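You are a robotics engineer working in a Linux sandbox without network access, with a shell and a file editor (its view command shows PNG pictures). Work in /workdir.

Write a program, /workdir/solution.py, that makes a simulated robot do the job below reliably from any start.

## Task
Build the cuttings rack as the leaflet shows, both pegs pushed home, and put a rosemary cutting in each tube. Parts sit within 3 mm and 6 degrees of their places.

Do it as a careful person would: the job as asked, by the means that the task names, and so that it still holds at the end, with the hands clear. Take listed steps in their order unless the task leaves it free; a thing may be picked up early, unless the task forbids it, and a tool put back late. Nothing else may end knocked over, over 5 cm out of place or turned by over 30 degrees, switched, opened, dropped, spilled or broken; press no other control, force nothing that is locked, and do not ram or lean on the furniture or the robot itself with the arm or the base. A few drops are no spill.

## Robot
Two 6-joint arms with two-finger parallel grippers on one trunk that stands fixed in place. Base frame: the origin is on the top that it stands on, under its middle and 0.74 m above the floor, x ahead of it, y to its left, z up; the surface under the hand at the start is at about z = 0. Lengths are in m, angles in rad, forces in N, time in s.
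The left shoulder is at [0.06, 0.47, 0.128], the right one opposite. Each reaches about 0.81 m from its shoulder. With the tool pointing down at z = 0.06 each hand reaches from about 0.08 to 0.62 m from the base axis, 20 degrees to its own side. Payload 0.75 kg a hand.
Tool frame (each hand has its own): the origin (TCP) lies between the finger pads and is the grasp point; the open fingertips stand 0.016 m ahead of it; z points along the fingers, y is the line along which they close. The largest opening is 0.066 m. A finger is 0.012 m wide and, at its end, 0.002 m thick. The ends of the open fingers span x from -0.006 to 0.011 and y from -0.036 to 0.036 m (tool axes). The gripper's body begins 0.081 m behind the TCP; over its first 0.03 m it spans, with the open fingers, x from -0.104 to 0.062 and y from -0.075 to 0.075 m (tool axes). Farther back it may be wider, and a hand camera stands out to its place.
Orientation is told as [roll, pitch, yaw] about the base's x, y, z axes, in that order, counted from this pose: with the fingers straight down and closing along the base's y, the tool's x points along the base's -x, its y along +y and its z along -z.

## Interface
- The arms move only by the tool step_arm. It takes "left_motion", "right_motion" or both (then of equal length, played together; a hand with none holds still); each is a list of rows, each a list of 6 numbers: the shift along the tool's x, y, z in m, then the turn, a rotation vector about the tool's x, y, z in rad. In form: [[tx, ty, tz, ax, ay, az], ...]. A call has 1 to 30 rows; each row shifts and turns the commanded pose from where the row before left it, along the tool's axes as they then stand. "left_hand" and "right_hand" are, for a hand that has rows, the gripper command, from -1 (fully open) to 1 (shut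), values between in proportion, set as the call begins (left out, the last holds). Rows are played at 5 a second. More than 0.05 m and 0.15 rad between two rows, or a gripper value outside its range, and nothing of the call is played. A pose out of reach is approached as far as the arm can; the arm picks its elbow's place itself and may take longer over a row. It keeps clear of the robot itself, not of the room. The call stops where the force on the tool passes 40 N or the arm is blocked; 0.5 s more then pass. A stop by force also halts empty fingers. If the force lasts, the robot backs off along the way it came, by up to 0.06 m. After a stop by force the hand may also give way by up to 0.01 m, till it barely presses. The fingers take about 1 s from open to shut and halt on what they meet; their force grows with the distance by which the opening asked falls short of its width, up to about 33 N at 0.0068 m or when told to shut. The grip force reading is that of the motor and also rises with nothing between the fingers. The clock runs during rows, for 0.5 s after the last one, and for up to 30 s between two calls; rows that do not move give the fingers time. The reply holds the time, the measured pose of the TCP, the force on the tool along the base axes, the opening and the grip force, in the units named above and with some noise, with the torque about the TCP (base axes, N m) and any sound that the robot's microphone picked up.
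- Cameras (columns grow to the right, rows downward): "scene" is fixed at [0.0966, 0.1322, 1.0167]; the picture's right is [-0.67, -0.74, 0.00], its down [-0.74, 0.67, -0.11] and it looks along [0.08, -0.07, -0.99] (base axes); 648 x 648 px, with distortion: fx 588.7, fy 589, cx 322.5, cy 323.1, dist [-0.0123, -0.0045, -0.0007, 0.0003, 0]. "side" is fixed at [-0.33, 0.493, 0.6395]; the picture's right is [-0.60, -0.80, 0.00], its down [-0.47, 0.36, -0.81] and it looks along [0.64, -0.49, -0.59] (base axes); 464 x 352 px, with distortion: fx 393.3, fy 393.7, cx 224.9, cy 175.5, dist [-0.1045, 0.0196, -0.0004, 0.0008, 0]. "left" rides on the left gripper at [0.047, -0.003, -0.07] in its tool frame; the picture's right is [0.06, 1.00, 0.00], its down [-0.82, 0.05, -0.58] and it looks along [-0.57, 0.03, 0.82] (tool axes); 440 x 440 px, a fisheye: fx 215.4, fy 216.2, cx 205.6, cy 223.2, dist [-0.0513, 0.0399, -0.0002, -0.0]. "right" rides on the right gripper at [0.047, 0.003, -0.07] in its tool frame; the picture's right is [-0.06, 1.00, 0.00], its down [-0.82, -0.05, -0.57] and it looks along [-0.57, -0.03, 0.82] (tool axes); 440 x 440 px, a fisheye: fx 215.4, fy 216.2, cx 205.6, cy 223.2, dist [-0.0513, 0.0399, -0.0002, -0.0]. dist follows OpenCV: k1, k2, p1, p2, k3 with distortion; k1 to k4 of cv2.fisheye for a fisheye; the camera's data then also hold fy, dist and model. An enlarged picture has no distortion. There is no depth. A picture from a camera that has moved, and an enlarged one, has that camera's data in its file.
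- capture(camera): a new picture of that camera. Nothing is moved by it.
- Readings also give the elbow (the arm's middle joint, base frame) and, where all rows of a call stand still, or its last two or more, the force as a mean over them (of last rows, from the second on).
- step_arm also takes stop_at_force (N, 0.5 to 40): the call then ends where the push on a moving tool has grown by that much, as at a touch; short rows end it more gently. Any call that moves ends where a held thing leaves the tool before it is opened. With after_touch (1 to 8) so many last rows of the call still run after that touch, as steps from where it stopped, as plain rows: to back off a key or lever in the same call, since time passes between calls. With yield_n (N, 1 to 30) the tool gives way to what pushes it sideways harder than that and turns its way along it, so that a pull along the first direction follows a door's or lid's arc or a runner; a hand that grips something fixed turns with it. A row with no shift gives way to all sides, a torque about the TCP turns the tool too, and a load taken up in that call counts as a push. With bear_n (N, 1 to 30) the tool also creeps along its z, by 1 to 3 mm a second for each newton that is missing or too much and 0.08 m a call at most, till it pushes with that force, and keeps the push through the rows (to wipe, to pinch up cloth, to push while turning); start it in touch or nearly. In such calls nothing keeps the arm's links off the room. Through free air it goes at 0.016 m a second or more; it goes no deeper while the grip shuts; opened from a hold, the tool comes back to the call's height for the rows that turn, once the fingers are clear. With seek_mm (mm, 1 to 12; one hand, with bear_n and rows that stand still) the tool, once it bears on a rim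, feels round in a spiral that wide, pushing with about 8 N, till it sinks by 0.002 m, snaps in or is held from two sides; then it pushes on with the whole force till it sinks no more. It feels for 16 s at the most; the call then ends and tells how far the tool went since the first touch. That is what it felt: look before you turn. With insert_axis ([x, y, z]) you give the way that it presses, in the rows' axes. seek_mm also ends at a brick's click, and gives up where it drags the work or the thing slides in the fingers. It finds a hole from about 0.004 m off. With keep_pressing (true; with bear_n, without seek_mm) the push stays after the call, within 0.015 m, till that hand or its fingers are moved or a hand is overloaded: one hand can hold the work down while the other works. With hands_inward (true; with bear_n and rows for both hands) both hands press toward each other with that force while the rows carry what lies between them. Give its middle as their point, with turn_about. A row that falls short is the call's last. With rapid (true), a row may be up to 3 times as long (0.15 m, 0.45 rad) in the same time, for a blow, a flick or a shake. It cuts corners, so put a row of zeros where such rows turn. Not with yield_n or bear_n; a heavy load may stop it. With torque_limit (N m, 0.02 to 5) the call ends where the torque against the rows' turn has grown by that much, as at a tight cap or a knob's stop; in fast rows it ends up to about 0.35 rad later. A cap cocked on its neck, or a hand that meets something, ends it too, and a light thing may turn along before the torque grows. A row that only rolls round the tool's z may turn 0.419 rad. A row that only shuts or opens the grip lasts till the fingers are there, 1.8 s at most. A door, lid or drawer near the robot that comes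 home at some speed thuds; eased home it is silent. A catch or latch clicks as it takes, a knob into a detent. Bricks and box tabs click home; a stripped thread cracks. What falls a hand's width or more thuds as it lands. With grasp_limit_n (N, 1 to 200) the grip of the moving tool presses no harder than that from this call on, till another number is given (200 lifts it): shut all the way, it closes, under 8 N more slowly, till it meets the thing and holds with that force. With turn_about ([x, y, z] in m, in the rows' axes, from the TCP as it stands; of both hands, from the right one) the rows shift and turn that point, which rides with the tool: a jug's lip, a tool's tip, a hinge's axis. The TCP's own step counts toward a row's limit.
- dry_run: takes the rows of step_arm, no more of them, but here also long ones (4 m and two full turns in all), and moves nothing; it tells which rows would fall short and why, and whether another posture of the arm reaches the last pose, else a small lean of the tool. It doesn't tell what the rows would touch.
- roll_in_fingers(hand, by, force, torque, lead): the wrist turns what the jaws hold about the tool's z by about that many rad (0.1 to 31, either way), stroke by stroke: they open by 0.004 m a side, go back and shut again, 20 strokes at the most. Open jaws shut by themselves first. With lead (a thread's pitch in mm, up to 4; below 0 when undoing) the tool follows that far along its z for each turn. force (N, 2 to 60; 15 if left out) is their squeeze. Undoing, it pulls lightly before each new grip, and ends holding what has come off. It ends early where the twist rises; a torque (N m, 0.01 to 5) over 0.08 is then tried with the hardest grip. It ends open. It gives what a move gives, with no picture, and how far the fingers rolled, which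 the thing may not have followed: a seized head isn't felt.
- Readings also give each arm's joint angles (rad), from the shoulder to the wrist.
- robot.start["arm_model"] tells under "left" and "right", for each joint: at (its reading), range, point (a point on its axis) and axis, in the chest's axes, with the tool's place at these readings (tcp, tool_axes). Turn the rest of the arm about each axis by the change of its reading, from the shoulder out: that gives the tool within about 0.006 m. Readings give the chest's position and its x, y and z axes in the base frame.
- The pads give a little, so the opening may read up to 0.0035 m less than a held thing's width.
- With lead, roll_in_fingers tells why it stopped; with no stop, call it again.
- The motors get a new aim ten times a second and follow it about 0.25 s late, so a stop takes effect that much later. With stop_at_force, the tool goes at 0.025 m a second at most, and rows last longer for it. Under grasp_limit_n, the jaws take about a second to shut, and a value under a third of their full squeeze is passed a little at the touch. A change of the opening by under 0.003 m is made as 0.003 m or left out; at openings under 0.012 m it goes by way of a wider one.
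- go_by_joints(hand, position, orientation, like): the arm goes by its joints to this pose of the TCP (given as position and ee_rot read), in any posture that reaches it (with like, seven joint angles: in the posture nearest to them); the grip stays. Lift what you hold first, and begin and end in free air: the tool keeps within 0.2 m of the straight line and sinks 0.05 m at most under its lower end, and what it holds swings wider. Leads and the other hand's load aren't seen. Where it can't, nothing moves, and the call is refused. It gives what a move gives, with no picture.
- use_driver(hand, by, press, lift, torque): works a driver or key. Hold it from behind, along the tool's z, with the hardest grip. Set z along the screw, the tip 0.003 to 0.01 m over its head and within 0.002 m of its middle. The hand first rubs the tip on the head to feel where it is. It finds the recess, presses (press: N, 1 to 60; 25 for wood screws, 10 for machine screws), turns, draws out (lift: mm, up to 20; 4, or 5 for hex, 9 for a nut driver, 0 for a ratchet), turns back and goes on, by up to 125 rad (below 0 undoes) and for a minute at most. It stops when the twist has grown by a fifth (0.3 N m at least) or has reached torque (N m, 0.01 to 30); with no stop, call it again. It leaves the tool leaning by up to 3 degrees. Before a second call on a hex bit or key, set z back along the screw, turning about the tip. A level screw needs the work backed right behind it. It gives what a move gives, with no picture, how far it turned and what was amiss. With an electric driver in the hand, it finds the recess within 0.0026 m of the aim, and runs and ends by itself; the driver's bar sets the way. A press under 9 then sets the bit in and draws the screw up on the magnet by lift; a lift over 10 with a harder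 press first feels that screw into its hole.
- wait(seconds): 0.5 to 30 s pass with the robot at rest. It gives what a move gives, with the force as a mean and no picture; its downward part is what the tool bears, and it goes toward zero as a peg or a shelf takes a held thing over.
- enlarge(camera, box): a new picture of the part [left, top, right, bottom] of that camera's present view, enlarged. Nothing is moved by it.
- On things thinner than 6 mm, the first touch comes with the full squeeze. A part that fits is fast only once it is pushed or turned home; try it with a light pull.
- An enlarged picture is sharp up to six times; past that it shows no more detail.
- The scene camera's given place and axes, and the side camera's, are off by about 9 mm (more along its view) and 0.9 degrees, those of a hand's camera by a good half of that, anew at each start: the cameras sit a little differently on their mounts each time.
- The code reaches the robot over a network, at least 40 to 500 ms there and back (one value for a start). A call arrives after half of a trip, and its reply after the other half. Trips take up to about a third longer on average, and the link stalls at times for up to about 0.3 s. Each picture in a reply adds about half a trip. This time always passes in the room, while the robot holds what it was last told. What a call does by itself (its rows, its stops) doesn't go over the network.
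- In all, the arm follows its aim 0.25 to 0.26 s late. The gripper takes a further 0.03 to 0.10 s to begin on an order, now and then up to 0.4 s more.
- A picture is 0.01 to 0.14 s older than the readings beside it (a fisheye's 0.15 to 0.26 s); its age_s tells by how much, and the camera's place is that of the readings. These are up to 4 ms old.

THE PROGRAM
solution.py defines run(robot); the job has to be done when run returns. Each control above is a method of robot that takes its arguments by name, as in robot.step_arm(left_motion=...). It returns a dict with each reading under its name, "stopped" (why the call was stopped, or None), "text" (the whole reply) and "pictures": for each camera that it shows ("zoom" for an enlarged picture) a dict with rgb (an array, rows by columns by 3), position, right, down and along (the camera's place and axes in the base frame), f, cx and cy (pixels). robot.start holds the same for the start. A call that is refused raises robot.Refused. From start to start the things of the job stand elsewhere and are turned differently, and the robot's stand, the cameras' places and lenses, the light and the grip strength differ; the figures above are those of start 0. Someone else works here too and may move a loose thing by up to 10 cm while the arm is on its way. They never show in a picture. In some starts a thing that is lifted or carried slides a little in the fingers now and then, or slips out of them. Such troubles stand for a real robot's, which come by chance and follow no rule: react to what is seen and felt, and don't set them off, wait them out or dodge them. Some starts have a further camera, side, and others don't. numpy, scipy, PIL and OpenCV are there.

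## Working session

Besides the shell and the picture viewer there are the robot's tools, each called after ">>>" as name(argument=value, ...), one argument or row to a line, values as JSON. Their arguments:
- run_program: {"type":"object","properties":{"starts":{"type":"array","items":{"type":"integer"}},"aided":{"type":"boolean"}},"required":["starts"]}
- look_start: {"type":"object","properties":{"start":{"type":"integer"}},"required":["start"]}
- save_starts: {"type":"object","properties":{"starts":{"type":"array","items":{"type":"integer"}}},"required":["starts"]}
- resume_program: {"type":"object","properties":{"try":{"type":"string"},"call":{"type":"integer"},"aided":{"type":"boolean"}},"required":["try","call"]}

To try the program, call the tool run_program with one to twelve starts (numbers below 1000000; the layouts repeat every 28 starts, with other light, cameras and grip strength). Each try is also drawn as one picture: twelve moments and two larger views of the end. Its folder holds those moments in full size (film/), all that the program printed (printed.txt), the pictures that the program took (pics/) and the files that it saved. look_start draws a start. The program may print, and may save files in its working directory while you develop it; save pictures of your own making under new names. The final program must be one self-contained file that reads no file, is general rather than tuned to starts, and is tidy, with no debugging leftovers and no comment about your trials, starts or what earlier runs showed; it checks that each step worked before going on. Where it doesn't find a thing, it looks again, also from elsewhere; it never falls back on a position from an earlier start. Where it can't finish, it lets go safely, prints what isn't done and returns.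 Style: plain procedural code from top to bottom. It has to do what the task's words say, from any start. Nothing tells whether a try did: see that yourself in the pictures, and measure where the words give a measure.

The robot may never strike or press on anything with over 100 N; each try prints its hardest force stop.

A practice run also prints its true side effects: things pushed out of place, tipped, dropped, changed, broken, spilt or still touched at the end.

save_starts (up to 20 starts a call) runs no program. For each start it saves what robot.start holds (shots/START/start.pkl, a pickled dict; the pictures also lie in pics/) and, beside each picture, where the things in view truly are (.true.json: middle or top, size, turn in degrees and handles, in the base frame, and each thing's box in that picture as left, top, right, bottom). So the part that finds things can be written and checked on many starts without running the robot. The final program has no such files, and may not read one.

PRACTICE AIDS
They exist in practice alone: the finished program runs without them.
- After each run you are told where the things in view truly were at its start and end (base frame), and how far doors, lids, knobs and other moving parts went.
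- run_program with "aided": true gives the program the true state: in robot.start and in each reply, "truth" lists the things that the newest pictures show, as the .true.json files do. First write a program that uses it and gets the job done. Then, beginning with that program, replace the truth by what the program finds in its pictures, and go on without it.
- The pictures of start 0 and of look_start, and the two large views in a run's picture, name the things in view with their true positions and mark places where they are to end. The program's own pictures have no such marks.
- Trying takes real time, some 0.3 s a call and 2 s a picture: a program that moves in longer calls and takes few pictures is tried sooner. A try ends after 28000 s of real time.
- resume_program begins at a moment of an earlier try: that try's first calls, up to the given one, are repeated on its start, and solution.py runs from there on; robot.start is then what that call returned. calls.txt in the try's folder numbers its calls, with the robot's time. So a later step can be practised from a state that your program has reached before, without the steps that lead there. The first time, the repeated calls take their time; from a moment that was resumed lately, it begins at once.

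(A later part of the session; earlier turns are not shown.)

```bash
cd /workdir && cp solution.py final_v2.py && md5sum solution.py && sed -n 1,420p solution.py
```

```text
9ef20ebc46a148497c16fc3c32aa746d  solution.py
"""Builds the cuttings rack and plants it: uprights, rail, pegs, tubes, cuttings.

Parts are found by fitting their edges to the pictures. Each arm is first calibrated against the things on the
table. Every part is then looked at, gripped, measured in the fingers, set in and looked at again.
Poses are 4 x 4 matrices in the base frame. Every part goes into its place along its own -z.
"""
from itertools import islice
from types import SimpleNamespace as Record

import cv2
import numpy as np
from scipy.ndimage import distance_transform_edt, map_coordinates
from scipy.spatial import ConvexHull
from scipy.spatial.transform import Rotation

MM = 0.001
UP = np.array([0.0, 0.0, 1.0])


class Setback(Exception):
    """A step did not work out; the message says how."""


# ---------------------------------------------------------------- poses

def rx(a):
    c, s = np.cos(a), np.sin(a)
    return np.array([[1, 0, 0], [0, c, -s], [0, s, c]])


def ry(a):
    c, s = np.cos(a), np.sin(a)
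    return np.array([[c, 0, s], [0, 1, 0], [-s, 0, c]])


def rz(a):
    c, s = np.cos(a), np.sin(a)
    return np.array([[c, -s, 0], [s, c, 0], [0, 0, 1]])


def rot(vector):
    return cv2.Rodrigues(np.asarray(vector, float))[0]


def rotvec(R):
    return Rotation.from_matrix(R).as_rotvec()


def pose(R=np.eye(3), p=(0, 0, 0)):
    T = np.eye(4)
    T[:3, :3], T[:3, 3] = R, p
    return T


def inv(T):
    return pose(T[:3, :3].T, -T[:3, :3].T @ T[:3, 3])


def apply(T, points):
    return np.asarray(points) @ T[:3, :3].T + T[:3, 3]


def shifted(T, by):
    return pose(T[:3, :3], T[:3, 3] + by)


def small(change):
    """The pose for a shift and a rotation vector."""
    return pose(rot(change[3:]), change[:3])


def between(A, B, share):
    turn = rot(share * rotvec(A[:3, :3].T @ B[:3, :3]))
    return pose(A[:3, :3] @ turn, A[:3, 3] + share * (B[:3, 3] - A[:3, 3]))


def norm(v):
    return np.linalg.norm(v, axis=-1)


def unit(v):
    return np.asarray(v) / norm(v)[..., None]


def heading(T):
    return np.arctan2(T[1, 0], T[0, 0])


def angle(a, b):
    return np.arccos(np.clip(np.dot(a, b), -1, 1))


# ---------------------------------------------------------------- arm kinematics

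DOWN = np.diag([-1.0, 1.0, -1.0])
UPPER_ARM, FOREARM, HAND, CRANK = np.hypot(0.3, 0.06), 0.3, 0.1997, np.arctan2(0.06, 0.3)
JOINT_LOW = np.array([-2.9, -1.7, 0.26, -2.9, 0.12, -2.92])
JOINT_HIGH = np.array([2.9, 1.12, 2.9, 2.9, 2.09, 2.92])
ARM_ERRORS = np.array([0.015, 0.015, 0.015, 0.03, 0.03, 0.04] + [0.008] * 3 + [0.015] * 3 + [0.002] * 3 + [0.006] * 3)


def chain(arm, q):
    """Tool pose, joint axes and a point on each axis, for an arm without errors."""
    s, swung = arm.side, rz(arm.side * q[0])
    elbow = arm.shoulder + swung @ ry(q[1] + CRANK)[:, 2] * UPPER_ARM
    fore = swung @ ry(q[1] + q[2])
    wrist = elbow + fore[:, 2] * FOREARM
    rolled = fore @ rz(s * q[3])
    R = rolled @ ry(q[4]) @ rz(s * q[5])
    axes = np.array([s * UP, swung[:, 1], swung[:, 1], s * fore[:, 2], rolled[:, 1], s * R[:, 2]])
    return pose(R, wrist + R[:, 2] * HAND), axes, np.array([arm.shoulder, arm.shoulder, elbow, wrist, wrist, wrist])


def plain_joints(arm, T):
    """Joint angles for a tool pose, elbow up, for an arm without errors."""
    s, wrist = arm.side, T[:3, 3] - T[:3, 2] * HAND - arm.shoulder
    reach = norm(wrist)
    swing, lean = np.arctan2(wrist[1], wrist[0]), np.arctan2(np.hypot(*wrist[:2]), wrist[2])
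    upper = lean - np.arccos(np.clip((UPPER_ARM ** 2 + reach ** 2 - FOREARM ** 2) / (2 * UPPER_ARM * reach), -1, 1))
    fore = lean + np.arccos(np.clip((FOREARM ** 2 + reach ** 2 - UPPER_ARM ** 2) / (2 * FOREARM * reach), -1, 1))
    M = (rz(swing) @ ry(fore)).T @ T[:3, :3]
    return np.array([s * swing, upper - CRANK, fore - upper + CRANK, s * np.arctan2(M[1, 2], M[0, 2]),
                     np.arccos(np.clip(M[2, 2], -1, 1)), s * np.arctan2(M[2, 1], -M[2, 0])])


def tool_pose(arm, q=None, errors=None):
    """Where the tool truly is; the errors are those of the joints, of the arm's stand and of its flange."""
    q, errors = arm.q if q is None else q, arm.errors if errors is None else errors
    return small(errors[6:12]) @ chain(arm, q + errors[:6])[0] @ small(errors[12:])


def joints_for(arm, T):
    """The joint readings at which the tool truly is at T, or None out of reach."""
    q = plain_joints(arm, inv(small(arm.errors[6:12])) @ T @ inv(small(arm.errors[12:])))
    q_read = q - arm.errors[:6]
    return q_read if q[2] > JOINT_LOW[2] and (q_read > JOINT_LOW).all() and (q_read < JOINT_HIGH).all() else None


def strain(q):
    """How awkward a posture is: stretched, folded, wrist straight, wrist bent or twisted far."""
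    over = np.maximum(0, [1.0 - q[2], q[2] - 2.3, 0.8 - q[4], q[4] - 1.8, abs(q[3]) - 1.0, abs(q[5]) - 2.0])
    return over ** 2 @ [4, 4, 4, 6, 0.5, 1.5] + 0.03 * (q[3] ** 2 + q[5] ** 2)


def lead(arm, q, way):
    """How far the command must lie beyond q against sag and friction; way is each joint's direction, -1 to 1."""
    T, axes, points = chain(arm, q)
    lever = (np.cross(T[:3, 3] - 0.13 * T[:3, 2] - points, -UP) * axes).sum(1)
    sag = np.array([0, 0.0053, 0.0185, 0, -0.001, 0]) - lever * [0, 0.0617, 0.0782, 0.12, 0.014, 0]
    friction = np.array([0.0029, 0.0056, -0.0027, 0.0034, 0.0048, 0.0034]) + np.abs(lever) * [0, 0.029, 0.032, 0, 0, 0]
    return sag + way * np.maximum(friction, 0.002)


# ---------------------------------------------------------------- shapes

def loft(sections, at=(0, 0, 0), turn=np.eye(3)):
    """Rings of corners from sections in mm, each (z, radius) or (z, half x, half y)."""
    a = np.linspace(0, 2 * np.pi, 32, endpoint=False)
    circle, square = np.column_stack([np.cos(a), np.sin(a)]), np.array([[1, 1], [-1, 1], [-1, -1], [1, -1]])
    rings = [np.insert((circle if len(size) == 1 else square) * np.array(size, float), 2, z, 1)
             for z, *size in sections]
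    return [(ring @ turn.T + at) * MM for ring in rings]


def hulls(lofts):
    """The convex pieces of lofts, each as the equations of its faces."""
    return [np.unique(ConvexHull(np.vstack([a, b])).equations.round(7), axis=0)
            for rings in lofts for a, b in zip(rings, rings[1:]) if norm(a.mean(0) - b.mean(0)) > 1e-6]


def outside(pieces, points):
    """About how far the points lie outside the nearest convex piece; below zero inside."""
    return np.min([(points @ faces[:, :3].T + faces[:, 3]).max(-1) for faces in pieces], 0)


def along_lines(lines, step):
    """Points spread along the lines, and the lines' directions there."""
    points, ways = [np.zeros((0, 3))], [np.zeros((0, 3))]
    for a, b in lines:
        count = max(1, round(norm(b - a) / (step * max(1, norm(b - a) / 0.06) ** 0.5)))
        points.append(a + (np.arange(count)[:, None] + 0.5) / count * (b - a))
        ways.append(np.tile(unit(b - a), (count, 1)))
    return np.vstack(points), np.vstack(ways)


def lump(*lofts):
    """A shape that is only in the way, of sight or of the arm."""
    corners = np.vstack([ring for rings in lofts for ring in rings])
    return Record(solids=hulls(lofts), holes=[], corners=corners, low=corners.min(0), high=corners.max(0))


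def make_shape(bodies, holes=(), soft=(), step=0.003):
    """A shape with points on its sharp edges; soft lofts take room but show no edges."""
    shape, lines, flanks = lump(*bodies, *soft), [], []
    for k, rings in enumerate([*bodies, *holes]):
        edges = [(ring[i - 1], ring[i]) for ring in rings for i in range(len(ring))]
        for a, b in zip(rings, rings[1:]):
            if len(a) == 4:
                edges += zip(a, b)
            elif k < len(bodies) and b[0, 2] - a[0, 2] > 0.003:
                flanks.append((a[0, 0], a[0, 2], b[0, 0], b[0, 2]))
        lines += [(a, b) for a, b in edges if len(rings[0]) > 4 or norm(b - a) > 0.0045]
    points, ways = along_lines(lines, step)
    across, a = unit(np.cross(ways, [0.31, 0.57, 0.76])), np.linspace(0, 2 * np.pi, 36, endpoint=False)[:, None, None]
    around = points + 0.0004 * (across * np.cos(a) + np.cross(ways, across) * np.sin(a))
    shape.holes, shape.flanks = hulls(holes), flanks
    filled = ((outside(hulls(bodies), around) < 0) & (outside(shape.holes, around) > 0 if holes else True)).sum(0)
    sharp = (filled > 2) & (filled < 34) & (np.abs(filled - 18) >= 3)
    shape.points, shape.ways = points[sharp], ways[sharp]
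    return shape


def plate(half_x, half_y, top, floor, pits):
    """A block with pits (x, y, size) sunk into it from above."""
    return make_shape([loft([(0, half_x, half_y), (top, half_x, half_y)])],
                      [loft([(z, *size) for z in (floor, top, top + 1)], (x, y, 0)) for x, y, *size in pits])


SLOTS, SOCKETS, STOCK = (-125, 125), (-78, -26, 26, 78), (-90, -30, 30, 90)
RACK_PITS = [(x, 0, 8.4, 15.4) for x in SLOTS] + [(x, 0, 13.4) for x in SOCKETS]
PEG_HOLE = 97.1
SHAPES = {
    "base": plate(150, 45, 24, 8, RACK_PITS),
    "rail": plate(150, 25, 16, 0, RACK_PITS),
    "tube holder": plate(56, 120, 40, 4, [(-30, y, 13.5) for y in STOCK]),
    "cutting holder": plate(56, 120, 50, 4, [(30, y, 11.5) for y in STOCK]),
    "upright": make_shape(
        [loft([(0, 6.1, 13.1), (3, 8, 15), (16, 8, 15), (16, 8, 23), (76, 8, 23), (76, 8, 15), (110, 8, 15),
               (113, 6.1, 13.1)])],
        [loft([(z, 4.35, 4.35) for z in (-16, -15, 15, 16)], (0, 0, PEG_HOLE), rx(np.pi / 2))], step=0.002),
    "peg": make_shape([loft([(-52, 2.5, 2.5), (-49.5, 3.9, 3.9), (0, 3.9, 3.9), (0, 10, 10), (26.5, 10, 10),
                             (28, 8.5, 8.5)])], step=0.0015),
    "tube": make_shape([loft([(0, 10), (2.5, 12.5), (125, 12.5)])], [loft([(3, 11), (125, 11), (126, 11)])]),
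    "cutting": make_shape([loft([(-10, 8.5), (-6, 9.9), (0, 9.9), (0, 14.5), (13.2, 14.5), (14, 13.7)]),
                           loft([(-44, 1.4), (-10, 1.4)])], soft=[loft([(14, 8), (35, 11), (53, 5)])], step=0.002),
    "leaflet": make_shape([loft([(0, 210, 96.5), (265, 210, 0.2)],
                                turn=np.array([[1, 0, 0], [0, 1, 0.196], [0, 0, 1]]))]),
    "tank": make_shape([loft([(0, 29.5), (100, 29.5)])], [loft([(3, 27.5), (100, 27.5), (101, 27.5)])]),
    "mast": make_shape([loft([(0, 50), (43, 50)])],
                       soft=[loft([(43, 36, 36), (56, 36, 36)]), loft([(56, 33), (92, 33)]),
                             loft([(0, 19), (700, 19)], (0, 0, 85), ry(-0.32))]),
}
ARM_STAND = lump(loft([(0, 112), (87, 112), (87, 60), (157, 60)]))

# One finger as rings of corners (its inner face at y = 0), and balls (x, y, z, radius) that enclose it and the gripper.
FINGER = [np.array([[x1, y, z], [x0, y, z], [x0, 0, z], [x1, 0, z]]) * MM
          for z, x0, x1, y in ((16, -2.5, 9.5, 2), (-16, -12.5, 14, 17), (-48, -26, 26, 27), (-76, -27, 27, 27))]
FINGER_SHAPE = lump(FINGER)
FINGER_RINGS = [a + share * (b - a) for a, b, count in zip(FINGER, FINGER[1:], (6, 3, 2))
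                for share in np.arange(count) / count]
FINGER_BALLS = np.array([(*point, max(0.0, -0.05 * point[2]))
                         for ring in FINGER_RINGS for a, b in zip(ring, np.roll(ring, 1, 0))
                         for point in np.linspace(a, b, int(norm(b - a) / 0.011) + 1, endpoint=False)])
GRIPPER_BALLS = MM * np.array(
    [(x, y, -89, 14) for x in (-8, 8) for y in range(-63, 64, 21)] + [(0, 0, z, 45) for z in (-130, -165, -200)]
    + [(-84, 0, -112, 31), (-48, 0, -110, 26), (50, 0, -80, 19), (36, 0, -96, 17)])
MIRROR = pose(np.diag([1.0, -1.0, 1.0]))


def finger_poses(tool, opening):
    return [tool @ side @ pose(p=(0, opening / 2, 0)) for side in (np.eye(4), MIRROR)]


def fingertip_shape(opening):
    """The outline of both fingertips as the hand's camera sees it."""
    line = MM * np.array([(-9, 2.2, -6), (-1.1, -0.1, 16), (8.75, -0.1, 16), (8.75, 1.55, 16), (12.3, 13.2, -6)])
    lines = [pair for T in finger_poses(np.eye(4), opening) for pair in zip(apply(T, line), apply(T, line[1:]))]
    points, ways = along_lines(lines, 0.001)
    return Record(points=points, ways=ways, flanks=[], solids=[], holes=[], low=points.min(0), high=points.max(0))


def crossing(faces, points, way):
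    """Where rays enter and leave a convex piece."""
    rate = way @ faces[:, :3].T
    at = -(points @ faces[:, :3].T + faces[:, 3]) / np.where(np.abs(rate) < 1e-9, 1e-9, rate)
    return np.where(rate <= -1e-9, at, -9).max(1), np.where(rate > -1e-9, at, 9).min(1)


def hidden(shape, points, eye, skin):
    """Which points lie behind more than skin of the shape; all in the shape's frame."""
    way, middle, out = unit(eye - points), (shape.low + shape.high) / 2, np.zeros(len(points), bool)
    near = norm(np.cross(middle - points, way)) < norm(shape.high - middle)
    if near.any():
        points, way = points[near], way[near]
        voids = [crossing(faces, points, way) for faces in shape.holes]
        for faces in shape.solids:
            enter, leave = crossing(faces, points, way)
            enter, leave = np.maximum(enter, 0), np.minimum(leave, norm(eye - points))
            hollow = sum(np.maximum(0, np.minimum(leave, b) - np.maximum(enter, a)) for a, b in voids)
            out[near] |= leave - enter - hollow > skin
    return out


def outline(shape, eye):
    """Points and directions on the sharp edges and on the flanks of round parts, as seen from the eye."""
    lines = []
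    for r0, z0, r1, z1 in shape.flanks:
        cosine = (r0 + (r1 - r0) * (eye[2] - z0) / (z1 - z0)) / (np.hypot(*eye[:2]) + 1e-9)
        for side in (1, -1) if abs(cosine) < 1 else ():
            out = rz(np.arctan2(eye[1], eye[0]) + side * np.arccos(cosine))[:, 0]
            lines.append((out * r0 + UP * z0, out * r1 + UP * z1))
    points, ways = along_lines(lines, 0.0015)
    return np.vstack([shape.points, points]), np.vstack([shape.ways, ways])


# ---------------------------------------------------------------- pictures and edge fitting

def make_picture(data):
    """A picture with its lens and its camera's given pose; blinds are the (shape, pose) that ride in front of it."""
    u, _, v = np.linalg.svd(np.column_stack([data["right"], data["down"], data["along"]]))
    return Record(rgb=data["rgb"], focus=np.array([data["f"], data.get("fy", data["f"])]),
                  centre=np.array([data["cx"], data["cy"]]), model=data.get("model"), dist=data.get("dist"),
                  camera=pose(u @ v, data["position"]), blinds=[], cache={})


def to_pixel(pic, X):
    """Pixels of points that are given in the camera's frame."""
    k = pic.dist
    if pic.model == "fisheye":
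        r = norm(X[..., :2])[..., None] + 1e-12
        t = np.arctan2(r, X[..., 2:])
        flat = X[..., :2] / r * t * np.polyval([k[3], k[2], k[1], k[0], 1], t * t)
    else:
        flat = X[..., :2] / np.maximum(X[..., 2:], 1e-6)
        if pic.model:
            flat = flat * np.polyval([k[4], k[1], k[0], 1], np.minimum(norm(flat)[..., None] ** 2, 2))
    return flat * pic.focus + pic.centre


def project(pic, points):
    return to_pixel(pic, apply(inv(pic.camera), points))


def on_plane(pic, pixel, z):
    """The point at height z that shows at a pixel."""
    flat = (np.asarray(pixel, float) - pic.centre) / pic.focus
    t = norm(flat) + 1e-9
    ray = pic.camera[:3, :3] @ (np.append(flat / t * np.sin(t), np.cos(t)) if pic.model == "fisheye" else [*flat, 1])
    return pic.camera[:3, 3] + ray * (z - pic.camera[2, 3]) / min(ray[2], -0.01)


def in_picture(pic, pixels, margin=4):
    inside = ((pixels > margin) & (pixels < np.array(pic.rgb.shape[1::-1]) - 1 - margin)).all(-1)
    return inside & (norm(pixels - pic.centre) < 1.04 * pic.focus[0]) if pic.model == "fisheye" else inside


def sample(image, pixels):
    at = np.asarray(pixels, np.float32)
    return cv2.remap(image, at[..., 0], at[..., 1], cv2.INTER_LINEAR, borderMode=cv2.BORDER_REPLICATE)


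def cut_out(pic, point, radius, pixel_size=0.0):
    """The part of a picture around a point, scaled down where its pixels are finer than pixel_size there."""
    per_metre = pic.focus[0] / norm(point - pic.camera[:3, 3])
    middle, half, size = project(pic, point), 1.3 * radius * per_metre, np.array(pic.rgb.shape[1::-1])
    low, high = np.clip(middle - half, 0, size - 16).astype(int), np.clip(middle + half, 16, size).astype(int)
    rgb = pic.rgb[low[1]:max(high[1], low[1] + 16), low[0]:max(high[0], low[0] + 16)]
    scale = 1 / max(1.0, pixel_size * per_metre)
    rgb = cv2.resize(rgb, None, fx=scale, fy=scale, interpolation=cv2.INTER_AREA)
    return Record(**{**vars(pic), "rgb": rgb, "focus": pic.focus * scale,
                     "centre": (pic.centre - low + 0.5) * scale - 0.5, "cache": {}})


def tone(pic):
    """The picture with even contrast in light and shade, and its colours stressed."""
    if "tone" not in pic.cache:
        value = np.sqrt(pic.rgb.astype(np.float32) + 6)
        value *= 10 / np.percentile(value, 75)
        grey = value.mean(2, keepdims=True)
        colour = cv2.GaussianBlur(value - grey, (0, 0), 1)
        pic.cache["tone"] = cv2.GaussianBlur(grey, (0, 0), 0.6)[..., None] + 2.5 * colour
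    return pic.cache["tone"]


def edge_maps(pic, blur):
    """For eight directions, how much of an edge across that direction lies within about blur pixels."""
    if "edges" not in pic.cache:
        gx, gy = (cv2.Sobel(tone(pic), cv2.CV_32F, *order, scale=0.125) for order in ((1, 0), (0, 1)))
        xx, xy, yy = ((a * b).mean(2) for a, b in ((gx, gx), (gx, gy), (gy, gy)))
        pic.cache["edges"] = []
        for c, s in [(float(np.cos(a)), float(np.sin(a))) for a in np.arange(8) * np.pi / 8]:
            across = np.maximum(xx * c * c + 2 * xy * c * s + yy * s * s, 0)
            edge = np.maximum(np.sqrt(across) - 1.7 * np.sqrt(np.maximum(xx + yy - across, 0)), 0) ** 2
            pic.cache["edges"].append(edge / (edge + 0.04))
    if pic.cache.get("blur") != blur:
        disc = cv2.getStructuringElement(cv2.MORPH_ELLIPSE, (2 * (blur // 2) + 1,) * 2)
        maps = [cv2.GaussianBlur(cv2.dilate(edges, disc), (0, 0), 0.6 * blur) for edges in pic.cache["edges"]]
        pic.cache.update(blur=blur, maps=np.array(maps))
    return pic.cache["maps"]


def in_sight(pic, points, others):
    """Which points the picture shows, with neither the fingers nor the other things in the way."""
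    seen = in_picture(pic, project(pic, points))
    for shape, T in [*((blind, pic.camera @ at) for blind, at in pic.blinds), *others]:
        seen &= ~hidden(shape, apply(inv(T), points), apply(inv(T), pic.camera[:3, 3]), 0.002)
    return seen


def visible_edges(pic, camera, shape, T, others):
    """The edge points of the shape at T that the camera sees: the points, their pixels and the edges' normals."""
    points, ways = outline(shape, apply(inv(T), camera[:3, 3]))
    seen = inv(camera) @ T
    X = apply(seen, points)
    pixels = to_pixel(pic, X)
    along = to_pixel(pic, apply(seen, points + 1e-4 * ways)) - pixels
    keep = np.flatnonzero((X[:, 2] > 0.01) & in_picture(pic, pixels) & (norm(along) > 2.5e-5 * pic.focus[0] / norm(X)))
    blinds = [(blind, camera @ at) for blind, at in pic.blinds]
    for other, at in [(shape, T), *blinds, *others]:
        skin = 0.0004 if at is T else 0.002
        keep = keep[~hidden(other, apply(inv(at) @ T, points[keep]), apply(inv(at), camera[:3, 3]), skin)]
    return points[keep], pixels[keep], unit(along[keep])[:, ::-1] * [1, -1]


def direction_index(normals):
    return np.round(np.arctan2(normals[:, 1], normals[:, 0]) * 8 / np.pi).astype(int) % 8


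def linearise(views, place, x):
    """The visible edges of each view (picture, shape, things in the way), and how their pixels move with x.
```

>>> run_program(
  starts=[132,133,134,135,136,137],
)

```text
start 132: the program ran to its end; ended at 1370 s after 662 calls; force stops 0; side effects: none; picture: runs/035_start132/film.png
truly, at the start (base frame, m): slate base middle [0.272, 0.012, 0.012], turned -92.0 degrees; oak rail middle [0.405, -0.003, 0.008], turned -90.0 degrees; oak upright middle [0.376, 0.215, 0.081], turned -90.0 degrees; walnut peg middle [0.245, 0.221, 0.05], turned -89.0 degrees; clear tube middle [0.226, 0.275, 0.067], turned -90.0 degrees; clear tube middle [0.286, 0.275, 0.067], turned -90.0 degrees; clear tube middle [0.346, 0.275, 0.067], turned -90.0 degrees; clear tube middle [0.406, 0.275, 0.067], turned -90.0 degrees; oak upright middle [0.376, -0.215, 0.091], turned -90.0 degrees; walnut peg middle [0.254, -0.221, 0.06], turned -90.0 degrees; corked cutting middle [0.231, -0.32, 0.014], turned -103.0 degrees; corked cutting middle [0.123, 0.03, 0.015], turned 126.0 degrees; corked cutting middle [0.303, -0.332, 0.014], turned -124.0 degrees; corked cutting middle [0.466, -0.375, 0.014], turned 2.0 degrees; rack leaflet middle [0.565, 0.055, 0.133], turned -95.0 degrees; water tank middle [0.399, -0.405, 0.05], turned -90.0 degrees
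truly, at the end (base frame, m): slate base middle [0.272, 0.012, 0.012], turned -92.0 degrees; oak rail middle [0.272, 0.013, 0.092], turned -92.0 degrees; oak upright middle [0.277, 0.137, 0.065], turned -92.0 degrees; walnut peg middle [0.264, 0.138, 0.104], turned -92.0 degrees; clear tube middle [0.275, 0.091, 0.071], turned -107.0 degrees; clear tube middle [0.273, 0.039, 0.071], turned -108.0 degrees; clear tube middle [0.269, -0.066, 0.071], turned -153.0 degrees; clear tube middle [0.271, -0.013, 0.071], turned -114.0 degrees; oak upright middle [0.267, -0.113, 0.065], turned -92.0 degrees; walnut peg middle [0.254, -0.112, 0.104], turned -93.0 degrees; corked cutting middle [0.272, -0.013, 0.138], turned 116.0 degrees; corked cutting middle [0.275, 0.091, 0.138], turned -51.0 degrees; corked cutting middle [0.269, -0.065, 0.138], turned -91.0 degrees; corked cutting middle [0.273, 0.039, 0.138], turned -126.0 degrees; pipe cross middle [0.284, -0.515, 0.021], turned -90.0 degrees; waterer base middle [0.309, -0.75, 0.022], turned -90.0 degrees
The rack is built and planted.

start 133: the program ran to its end; ended at 1231 s after 708 calls; force stops 0; side effects: none; picture: runs/035_start133/film.png
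truly, at the start (base frame, m): slate base middle [0.169, 0.002, 0.012], turned 77.0 degrees; oak rail middle [0.327, 0.002, 0.008], turned -76.0 degrees; oak upright middle [0.376, 0.215, 0.081], turned -90.0 degrees; walnut peg middle [0.242, 0.22, 0.05], turned -82.0 degrees; clear tube middle [0.226, 0.275, 0.067], turned -90.0 degrees; clear tube middle [0.286, 0.275, 0.067], turned -90.0 degrees; clear tube middle [0.346, 0.275, 0.067], turned -90.0 degrees; clear tube middle [0.406, 0.275, 0.067], turned -90.0 degrees; oak upright middle [0.376, -0.215, 0.091], turned -90.0 degrees; walnut peg middle [0.269, -0.226, 0.06], turned -89.0 degrees; corked cutting middle [0.304, -0.356, 0.014], turned 97.0 degrees; corked cutting middle [0.484, -0.194, 0.015], turned -161.0 degrees; corked cutting middle [0.142, -0.259, 0.015], turned 30.0 degrees; corked cutting middle [0.365, -0.339, 0.014], turned -99.0 degrees; rack leaflet middle [0.559, 0.093, 0.133], turned -94.0 degrees; water tank middle [0.399, -0.405, 0.05], turned -90.0 degrees
truly, at the end (base frame, m): slate base middle [0.169, 0.002, 0.012], turned 77.0 degrees; oak rail middle [0.169, 0.002, 0.092], turned -103.0 degrees; oak upright middle [0.197, 0.123, 0.065], turned -103.0 degrees; walnut peg middle [0.21, 0.121, 0.104], turned 77.0 degrees; clear tube middle [0.186, 0.078, 0.071], turned -79.0 degrees; clear tube middle [0.163, -0.024, 0.071], turned -118.0 degrees; clear tube middle [0.174, 0.026, 0.071], turned -148.0 degrees; clear tube middle [0.15, -0.074, 0.071], turned -177.0 degrees; oak upright middle [0.14, -0.12, 0.065], turned -103.0 degrees; walnut peg middle [0.154, -0.123, 0.104], turned 77.0 degrees; corked cutting middle [0.164, -0.024, 0.138], turned 149.0 degrees; corked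 cutting middle [0.174, 0.026, 0.138], turned -103.0 degrees; corked cutting middle [0.186, 0.078, 0.138], turned -113.0 degrees; corked cutting middle [0.15, -0.074, 0.138], turned 136.0 degrees; pipe cross middle [0.284, -0.515, 0.021], turned -90.0 degrees; waterer base middle [0.309, -0.75, 0.022], turned -90.0 degrees
Setback: the left arm was stopped: stopped in row 7 (left hand): the held thing left the tool; the commanded pose is now the measured one
The rack is built and planted.

start 134: the program ran to its end; ended at 1142 s after 658 calls; force stops 0; side effects: none; picture: runs/035_start134/film.png
truly, at the start (base frame, m): slate base middle [0.139, 0.192, 0.012], turned 75.0 degrees; oak rail middle [0.395, 0.182, 0.008], turned -105.0 degrees; oak upright middle [0.376, 0.415, 0.081], turned -90.0 degrees; walnut peg middle [0.254, 0.424, 0.05], turned -84.0 degrees; clear tube middle [0.226, 0.475, 0.067], turned -90.0 degrees; clear tube middle [0.286, 0.475, 0.067], turned -90.0 degrees; clear tube middle [0.346, 0.475, 0.067], turned -90.0 degrees; clear tube middle [0.406, 0.475, 0.067], turned -90.0 degrees; oak upright middle [0.376, -0.015, 0.091], turned -90.0 degrees; walnut peg middle [0.254, -0.017, 0.06], turned -82.0 degrees; corked cutting middle [0.301, 0.079, 0.015], turned 82.0 degrees; corked cutting middle [0.165, -0.073, 0.015], turned 38.0 degrees; corked cutting middle [0.571, -0.093, 0.015], turned -33.0 degrees; corked cutting middle [0.256, -0.167, 0.015], turned -175.0 degrees; tank lid middle [0.439, -0.385, 0.015], turned -90.0 degrees; waterer base middle [0.309, -0.55, 0.022], turned -90.0 degrees
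truly, at the end (base frame, m): slate base middle [0.139, 0.192, 0.012], turned 75.0 degrees; oak rail middle [0.139, 0.192, 0.092], turned -105.0 degrees; oak upright middle [0.106, 0.072, 0.065], turned -105.0 degrees; walnut peg middle [0.185, 0.31, 0.104], turned 75.0 degrees; clear tube middle [0.159, 0.267, 0.071], turned -164.0 degrees; clear tube middle [0.145, 0.217, 0.071], turned -165.0 degrees; clear tube middle [0.133, 0.166, 0.071], turned -164.0 degrees; clear tube middle [0.118, 0.117, 0.071], turned -165.0 degrees; oak upright middle [0.172, 0.313, 0.065], turned 75.0 degrees; walnut peg middle [0.119, 0.068, 0.104], turned 76.0 degrees; corked cutting middle [0.159, 0.267, 0.138], turned -72.0 degrees; corked cutting middle [0.133, 0.166, 0.138], turned 115.0 degrees; corked cutting middle [0.145, 0.217, 0.138], turned -145.0 degrees; corked cutting middle [0.118, 0.117, 0.138], turned -135.0 degrees; potted herb middle [0.224, -0.725, 0.042], turned -90.0 degrees; waterer base middle [0.309, -0.55, 0.022], turned -90.0 degrees
The rack is built and planted.

start 135: the program ran to its end; ended at 3410 s after 1566 calls; force stops 0; side effects: none; picture: runs/035_start135/film.png
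truly, at the start (base frame, m): slate base middle [0.152, 0.198, 0.012], turned -121.0 degrees; oak rail middle [0.362, 0.208, 0.008], turned -83.0 degrees; oak upright middle [0.376, 0.415, 0.081], turned -90.0 degrees; walnut peg middle [0.256, 0.417, 0.05], turned -91.0 degrees; clear tube middle [0.226, 0.475, 0.067], turned -90.0 degrees; clear tube middle [0.286, 0.475, 0.067], turned -90.0 degrees; clear tube middle [0.346, 0.475, 0.067], turned -90.0 degrees; clear tube middle [0.406, 0.475, 0.067], turned -90.0 degrees; oak upright middle [0.376, -0.015, 0.091], turned -90.0 degrees; walnut peg middle [0.236, -0.035, 0.06], turned -91.0 degrees; corked cutting middle [0.266, -0.221, 0.014], turned 82.0 degrees; corked cutting middle [0.54, -0.06, 0.015], turned 76.0 degrees; corked cutting middle [0.17, -0.025, 0.015], turned -22.0 degrees; corked cutting middle [0.153, -0.152, 0.015], turned -138.0 degrees; tank lid middle [0.439, -0.385, 0.015], turned -90.0 degrees; waterer base middle [0.309, -0.55, 0.022], turned -90.0 degrees
truly, at the end (base frame, m): slate base middle [0.152, 0.198, 0.012], turned -121.0 degrees; oak rail middle [0.152, 0.197, 0.092], turned -121.0 degrees; oak upright middle [0.087, 0.09, 0.065], turned -121.0 degrees; walnut peg middle [0.206, 0.311, 0.104], turned -121.0 degrees; clear tube middle [0.192, 0.264, 0.071], turned -48.0 degrees; clear tube middle [0.165, 0.219, 0.071], turned -166.0 degrees; clear tube middle [0.112, 0.131, 0.071], turned 177.0 degrees; clear tube middle [0.138, 0.175, 0.071], turned -167.0 degrees; oak upright middle [0.217, 0.304, 0.065], turned 59.0 degrees; walnut peg middle [0.076, 0.097, 0.104], turned -121.0 degrees; corked cutting middle [0.192, 0.264, 0.138], turned -138.0 degrees; corked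 cutting middle [0.112, 0.13, 0.138], turned 99.0 degrees; corked cutting middle [0.165, 0.22, 0.138], turned 174.0 degrees; corked cutting middle [0.139, 0.174, 0.138], turned 105.0 degrees; potted herb middle [0.224, -0.725, 0.042], turned -90.0 degrees; waterer base middle [0.309, -0.55, 0.022], turned -90.0 degrees
Setback: the tube does not go in
Setback: the tube cannot be set in from this grip
Setback: the tube is not where it was
Setback: the tube has moved
Setback: a cutting does not sit in its place
Setback: the cutting has moved
Setback: the fingers did not close on the cutting
Setback: the fingers did not close on the cutting
Setback: the cutting is not where it was
Setback: the left arm was stopped: stopped in row 2 (left hand): the held thing left the tool; the commanded pose is now the measured one
Setback: a tube does not sit in its place
Setback: the tube has moved
Setback: the tube has met something short of its place
Setback: the tube has met something short of its place
Setback: the tube has met something short of its place
Setback: the tube has met something short of its place
Setback: the tube does not go in
Setback: the tube cannot be set in from this grip
Setback: the cutting is not where it was
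The rack is built and planted.

start 136: the program ran to its end; ended at 1355 s after 654 calls; force stops 0; side effects: none; picture: runs/035_start136/film.png
truly, at the start (base frame, m): slate base middle [0.186, 0.069, 0.012], turned 120.0 degrees; oak rail middle [0.365, 0.069, 0.008], turned -93.0 degrees; oak upright middle [0.376, 0.265, 0.081], turned -90.0 degrees; walnut peg middle [0.254, 0.28, 0.05], turned -88.0 degrees; clear tube middle [0.226, 0.325, 0.067], turned -90.0 degrees; clear tube middle [0.286, 0.325, 0.067], turned -90.0 degrees; clear tube middle [0.346, 0.325, 0.067], turned -90.0 degrees; clear tube middle [0.406, 0.325, 0.067], turned -90.0 degrees; oak upright middle [0.376, -0.165, 0.091], turned -90.0 degrees; walnut peg middle [0.278, -0.189, 0.06], turned -85.0 degrees; corked cutting middle [0.013, -0.142, 0.015], turned 72.0 degrees; corked cutting middle [0.209, -0.296, 0.015], turned 123.0 degrees; corked cutting middle [0.532, -0.283, 0.014], turned -6.0 degrees; corked cutting middle [0.462, -0.282, 0.014], turned 115.0 degrees; rack leaflet middle [0.588, 0.013, 0.133], turned -96.0 degrees; water tank middle [0.399, -0.355, 0.05], turned -90.0 degrees
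truly, at the end (base frame, m): slate base middle [0.186, 0.069, 0.012], turned 120.0 degrees; oak rail middle [0.185, 0.068, 0.092], turned -60.0 degrees; oak upright middle [0.122, 0.176, 0.065], turned 120.0 degrees; walnut peg middle [0.134, 0.183, 0.104], turned 120.0 degrees; clear tube middle [0.146, 0.136, 0.071], turned -120.0 degrees; clear tube middle [0.198, 0.046, 0.071], turned -134.0 degrees; clear tube middle [0.225, 0.0, 0.071], turned -135.0 degrees; clear tube middle [0.172, 0.091, 0.071], turned -149.0 degrees; oak upright middle [0.249, -0.039, 0.065], turned -59.0 degrees; walnut peg middle [0.261, -0.033, 0.104], turned 120.0 degrees; corked cutting middle [0.146, 0.136, 0.138], turned 105.0 degrees; corked cutting middle [0.172, 0.091, 0.138], turned -65.0 degrees; corked cutting middle [0.198, 0.046, 0.138], turned 101.0 degrees; corked cutting middle [0.225, 0.0, 0.138], turned -175.0 degrees; pipe cross middle [0.284, -0.465, 0.021], turned -90.0 degrees; waterer base middle [0.309, -0.7, 0.022], turned -90.0 degrees
Setback: the peg is not where it was
The rack is built and planted.

start 137: the program ran to its end; ended at 1301 s after 665 calls; force stops 0; side effects: none; picture: runs/035_start137/film.png
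truly, at the start (base frame, m): slate base middle [0.222, 0.0, 0.012], turned 81.0 degrees; oak rail middle [0.35, 0.017, 0.008], turned -96.0 degrees; oak upright middle [0.376, 0.215, 0.081], turned -90.0 degrees; walnut peg middle [0.295, 0.209, 0.05], turned -50.0 degrees; clear tube middle [0.226, 0.275, 0.067], turned -90.0 degrees; clear tube middle [0.286, 0.275, 0.067], turned -90.0 degrees; clear tube middle [0.346, 0.275, 0.067], turned -90.0 degrees; clear tube middle [0.406, 0.275, 0.067], turned -90.0 degrees; oak upright middle [0.376, -0.215, 0.091], turned -90.0 degrees; walnut peg middle [0.275, -0.234, 0.06], turned -28.0 degrees; corked cutting middle [0.17, -0.263, 0.015], turned -23.0 degrees; corked cutting middle [0.474, -0.26, 0.015], turned -137.0 degrees; corked cutting middle [0.407, -0.335, 0.015], turned 84.0 degrees; corked cutting middle [0.331, -0.326, 0.014], turned -75.0 degrees; rack leaflet middle [0.592, 0.096, 0.133], turned -91.0 degrees; water tank middle [0.399, -0.405, 0.05], turned -90.0 degrees
truly, at the end (base frame, m): slate base middle [0.222, 0.0, 0.012], turned 81.0 degrees; oak rail middle [0.222, 0.0, 0.092], turned -99.0 degrees; oak upright middle [0.242, 0.124, 0.065], turned -99.0 degrees; walnut peg middle [0.255, 0.122, 0.104], turned 82.0 degrees; clear tube middle [0.226, 0.027, 0.071], turned -144.0 degrees; clear tube middle [0.234, 0.078, 0.071], turned -114.0 degrees; clear tube middle [0.218, -0.025, 0.071], turned -128.0 degrees; clear tube middle [0.21, -0.077, 0.071], turned -160.0 degrees; oak upright middle [0.203, -0.123, 0.065], turned -99.0 degrees; walnut peg middle [0.216, -0.125, 0.104], turned 80.0 degrees; corked cutting middle [0.226, 0.026, 0.138], turned 46.0 degrees; corked cutting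 middle [0.233, 0.077, 0.138], turned -65.0 degrees; corked cutting middle [0.219, -0.025, 0.138], turned -157.0 degrees; corked cutting middle [0.21, -0.077, 0.138], turned -156.0 degrees; pipe cross middle [0.284, -0.515, 0.021], turned -90.0 degrees; waterer base middle [0.309, -0.75, 0.022], turned -90.0 degrees
The rack is built and planted.
```

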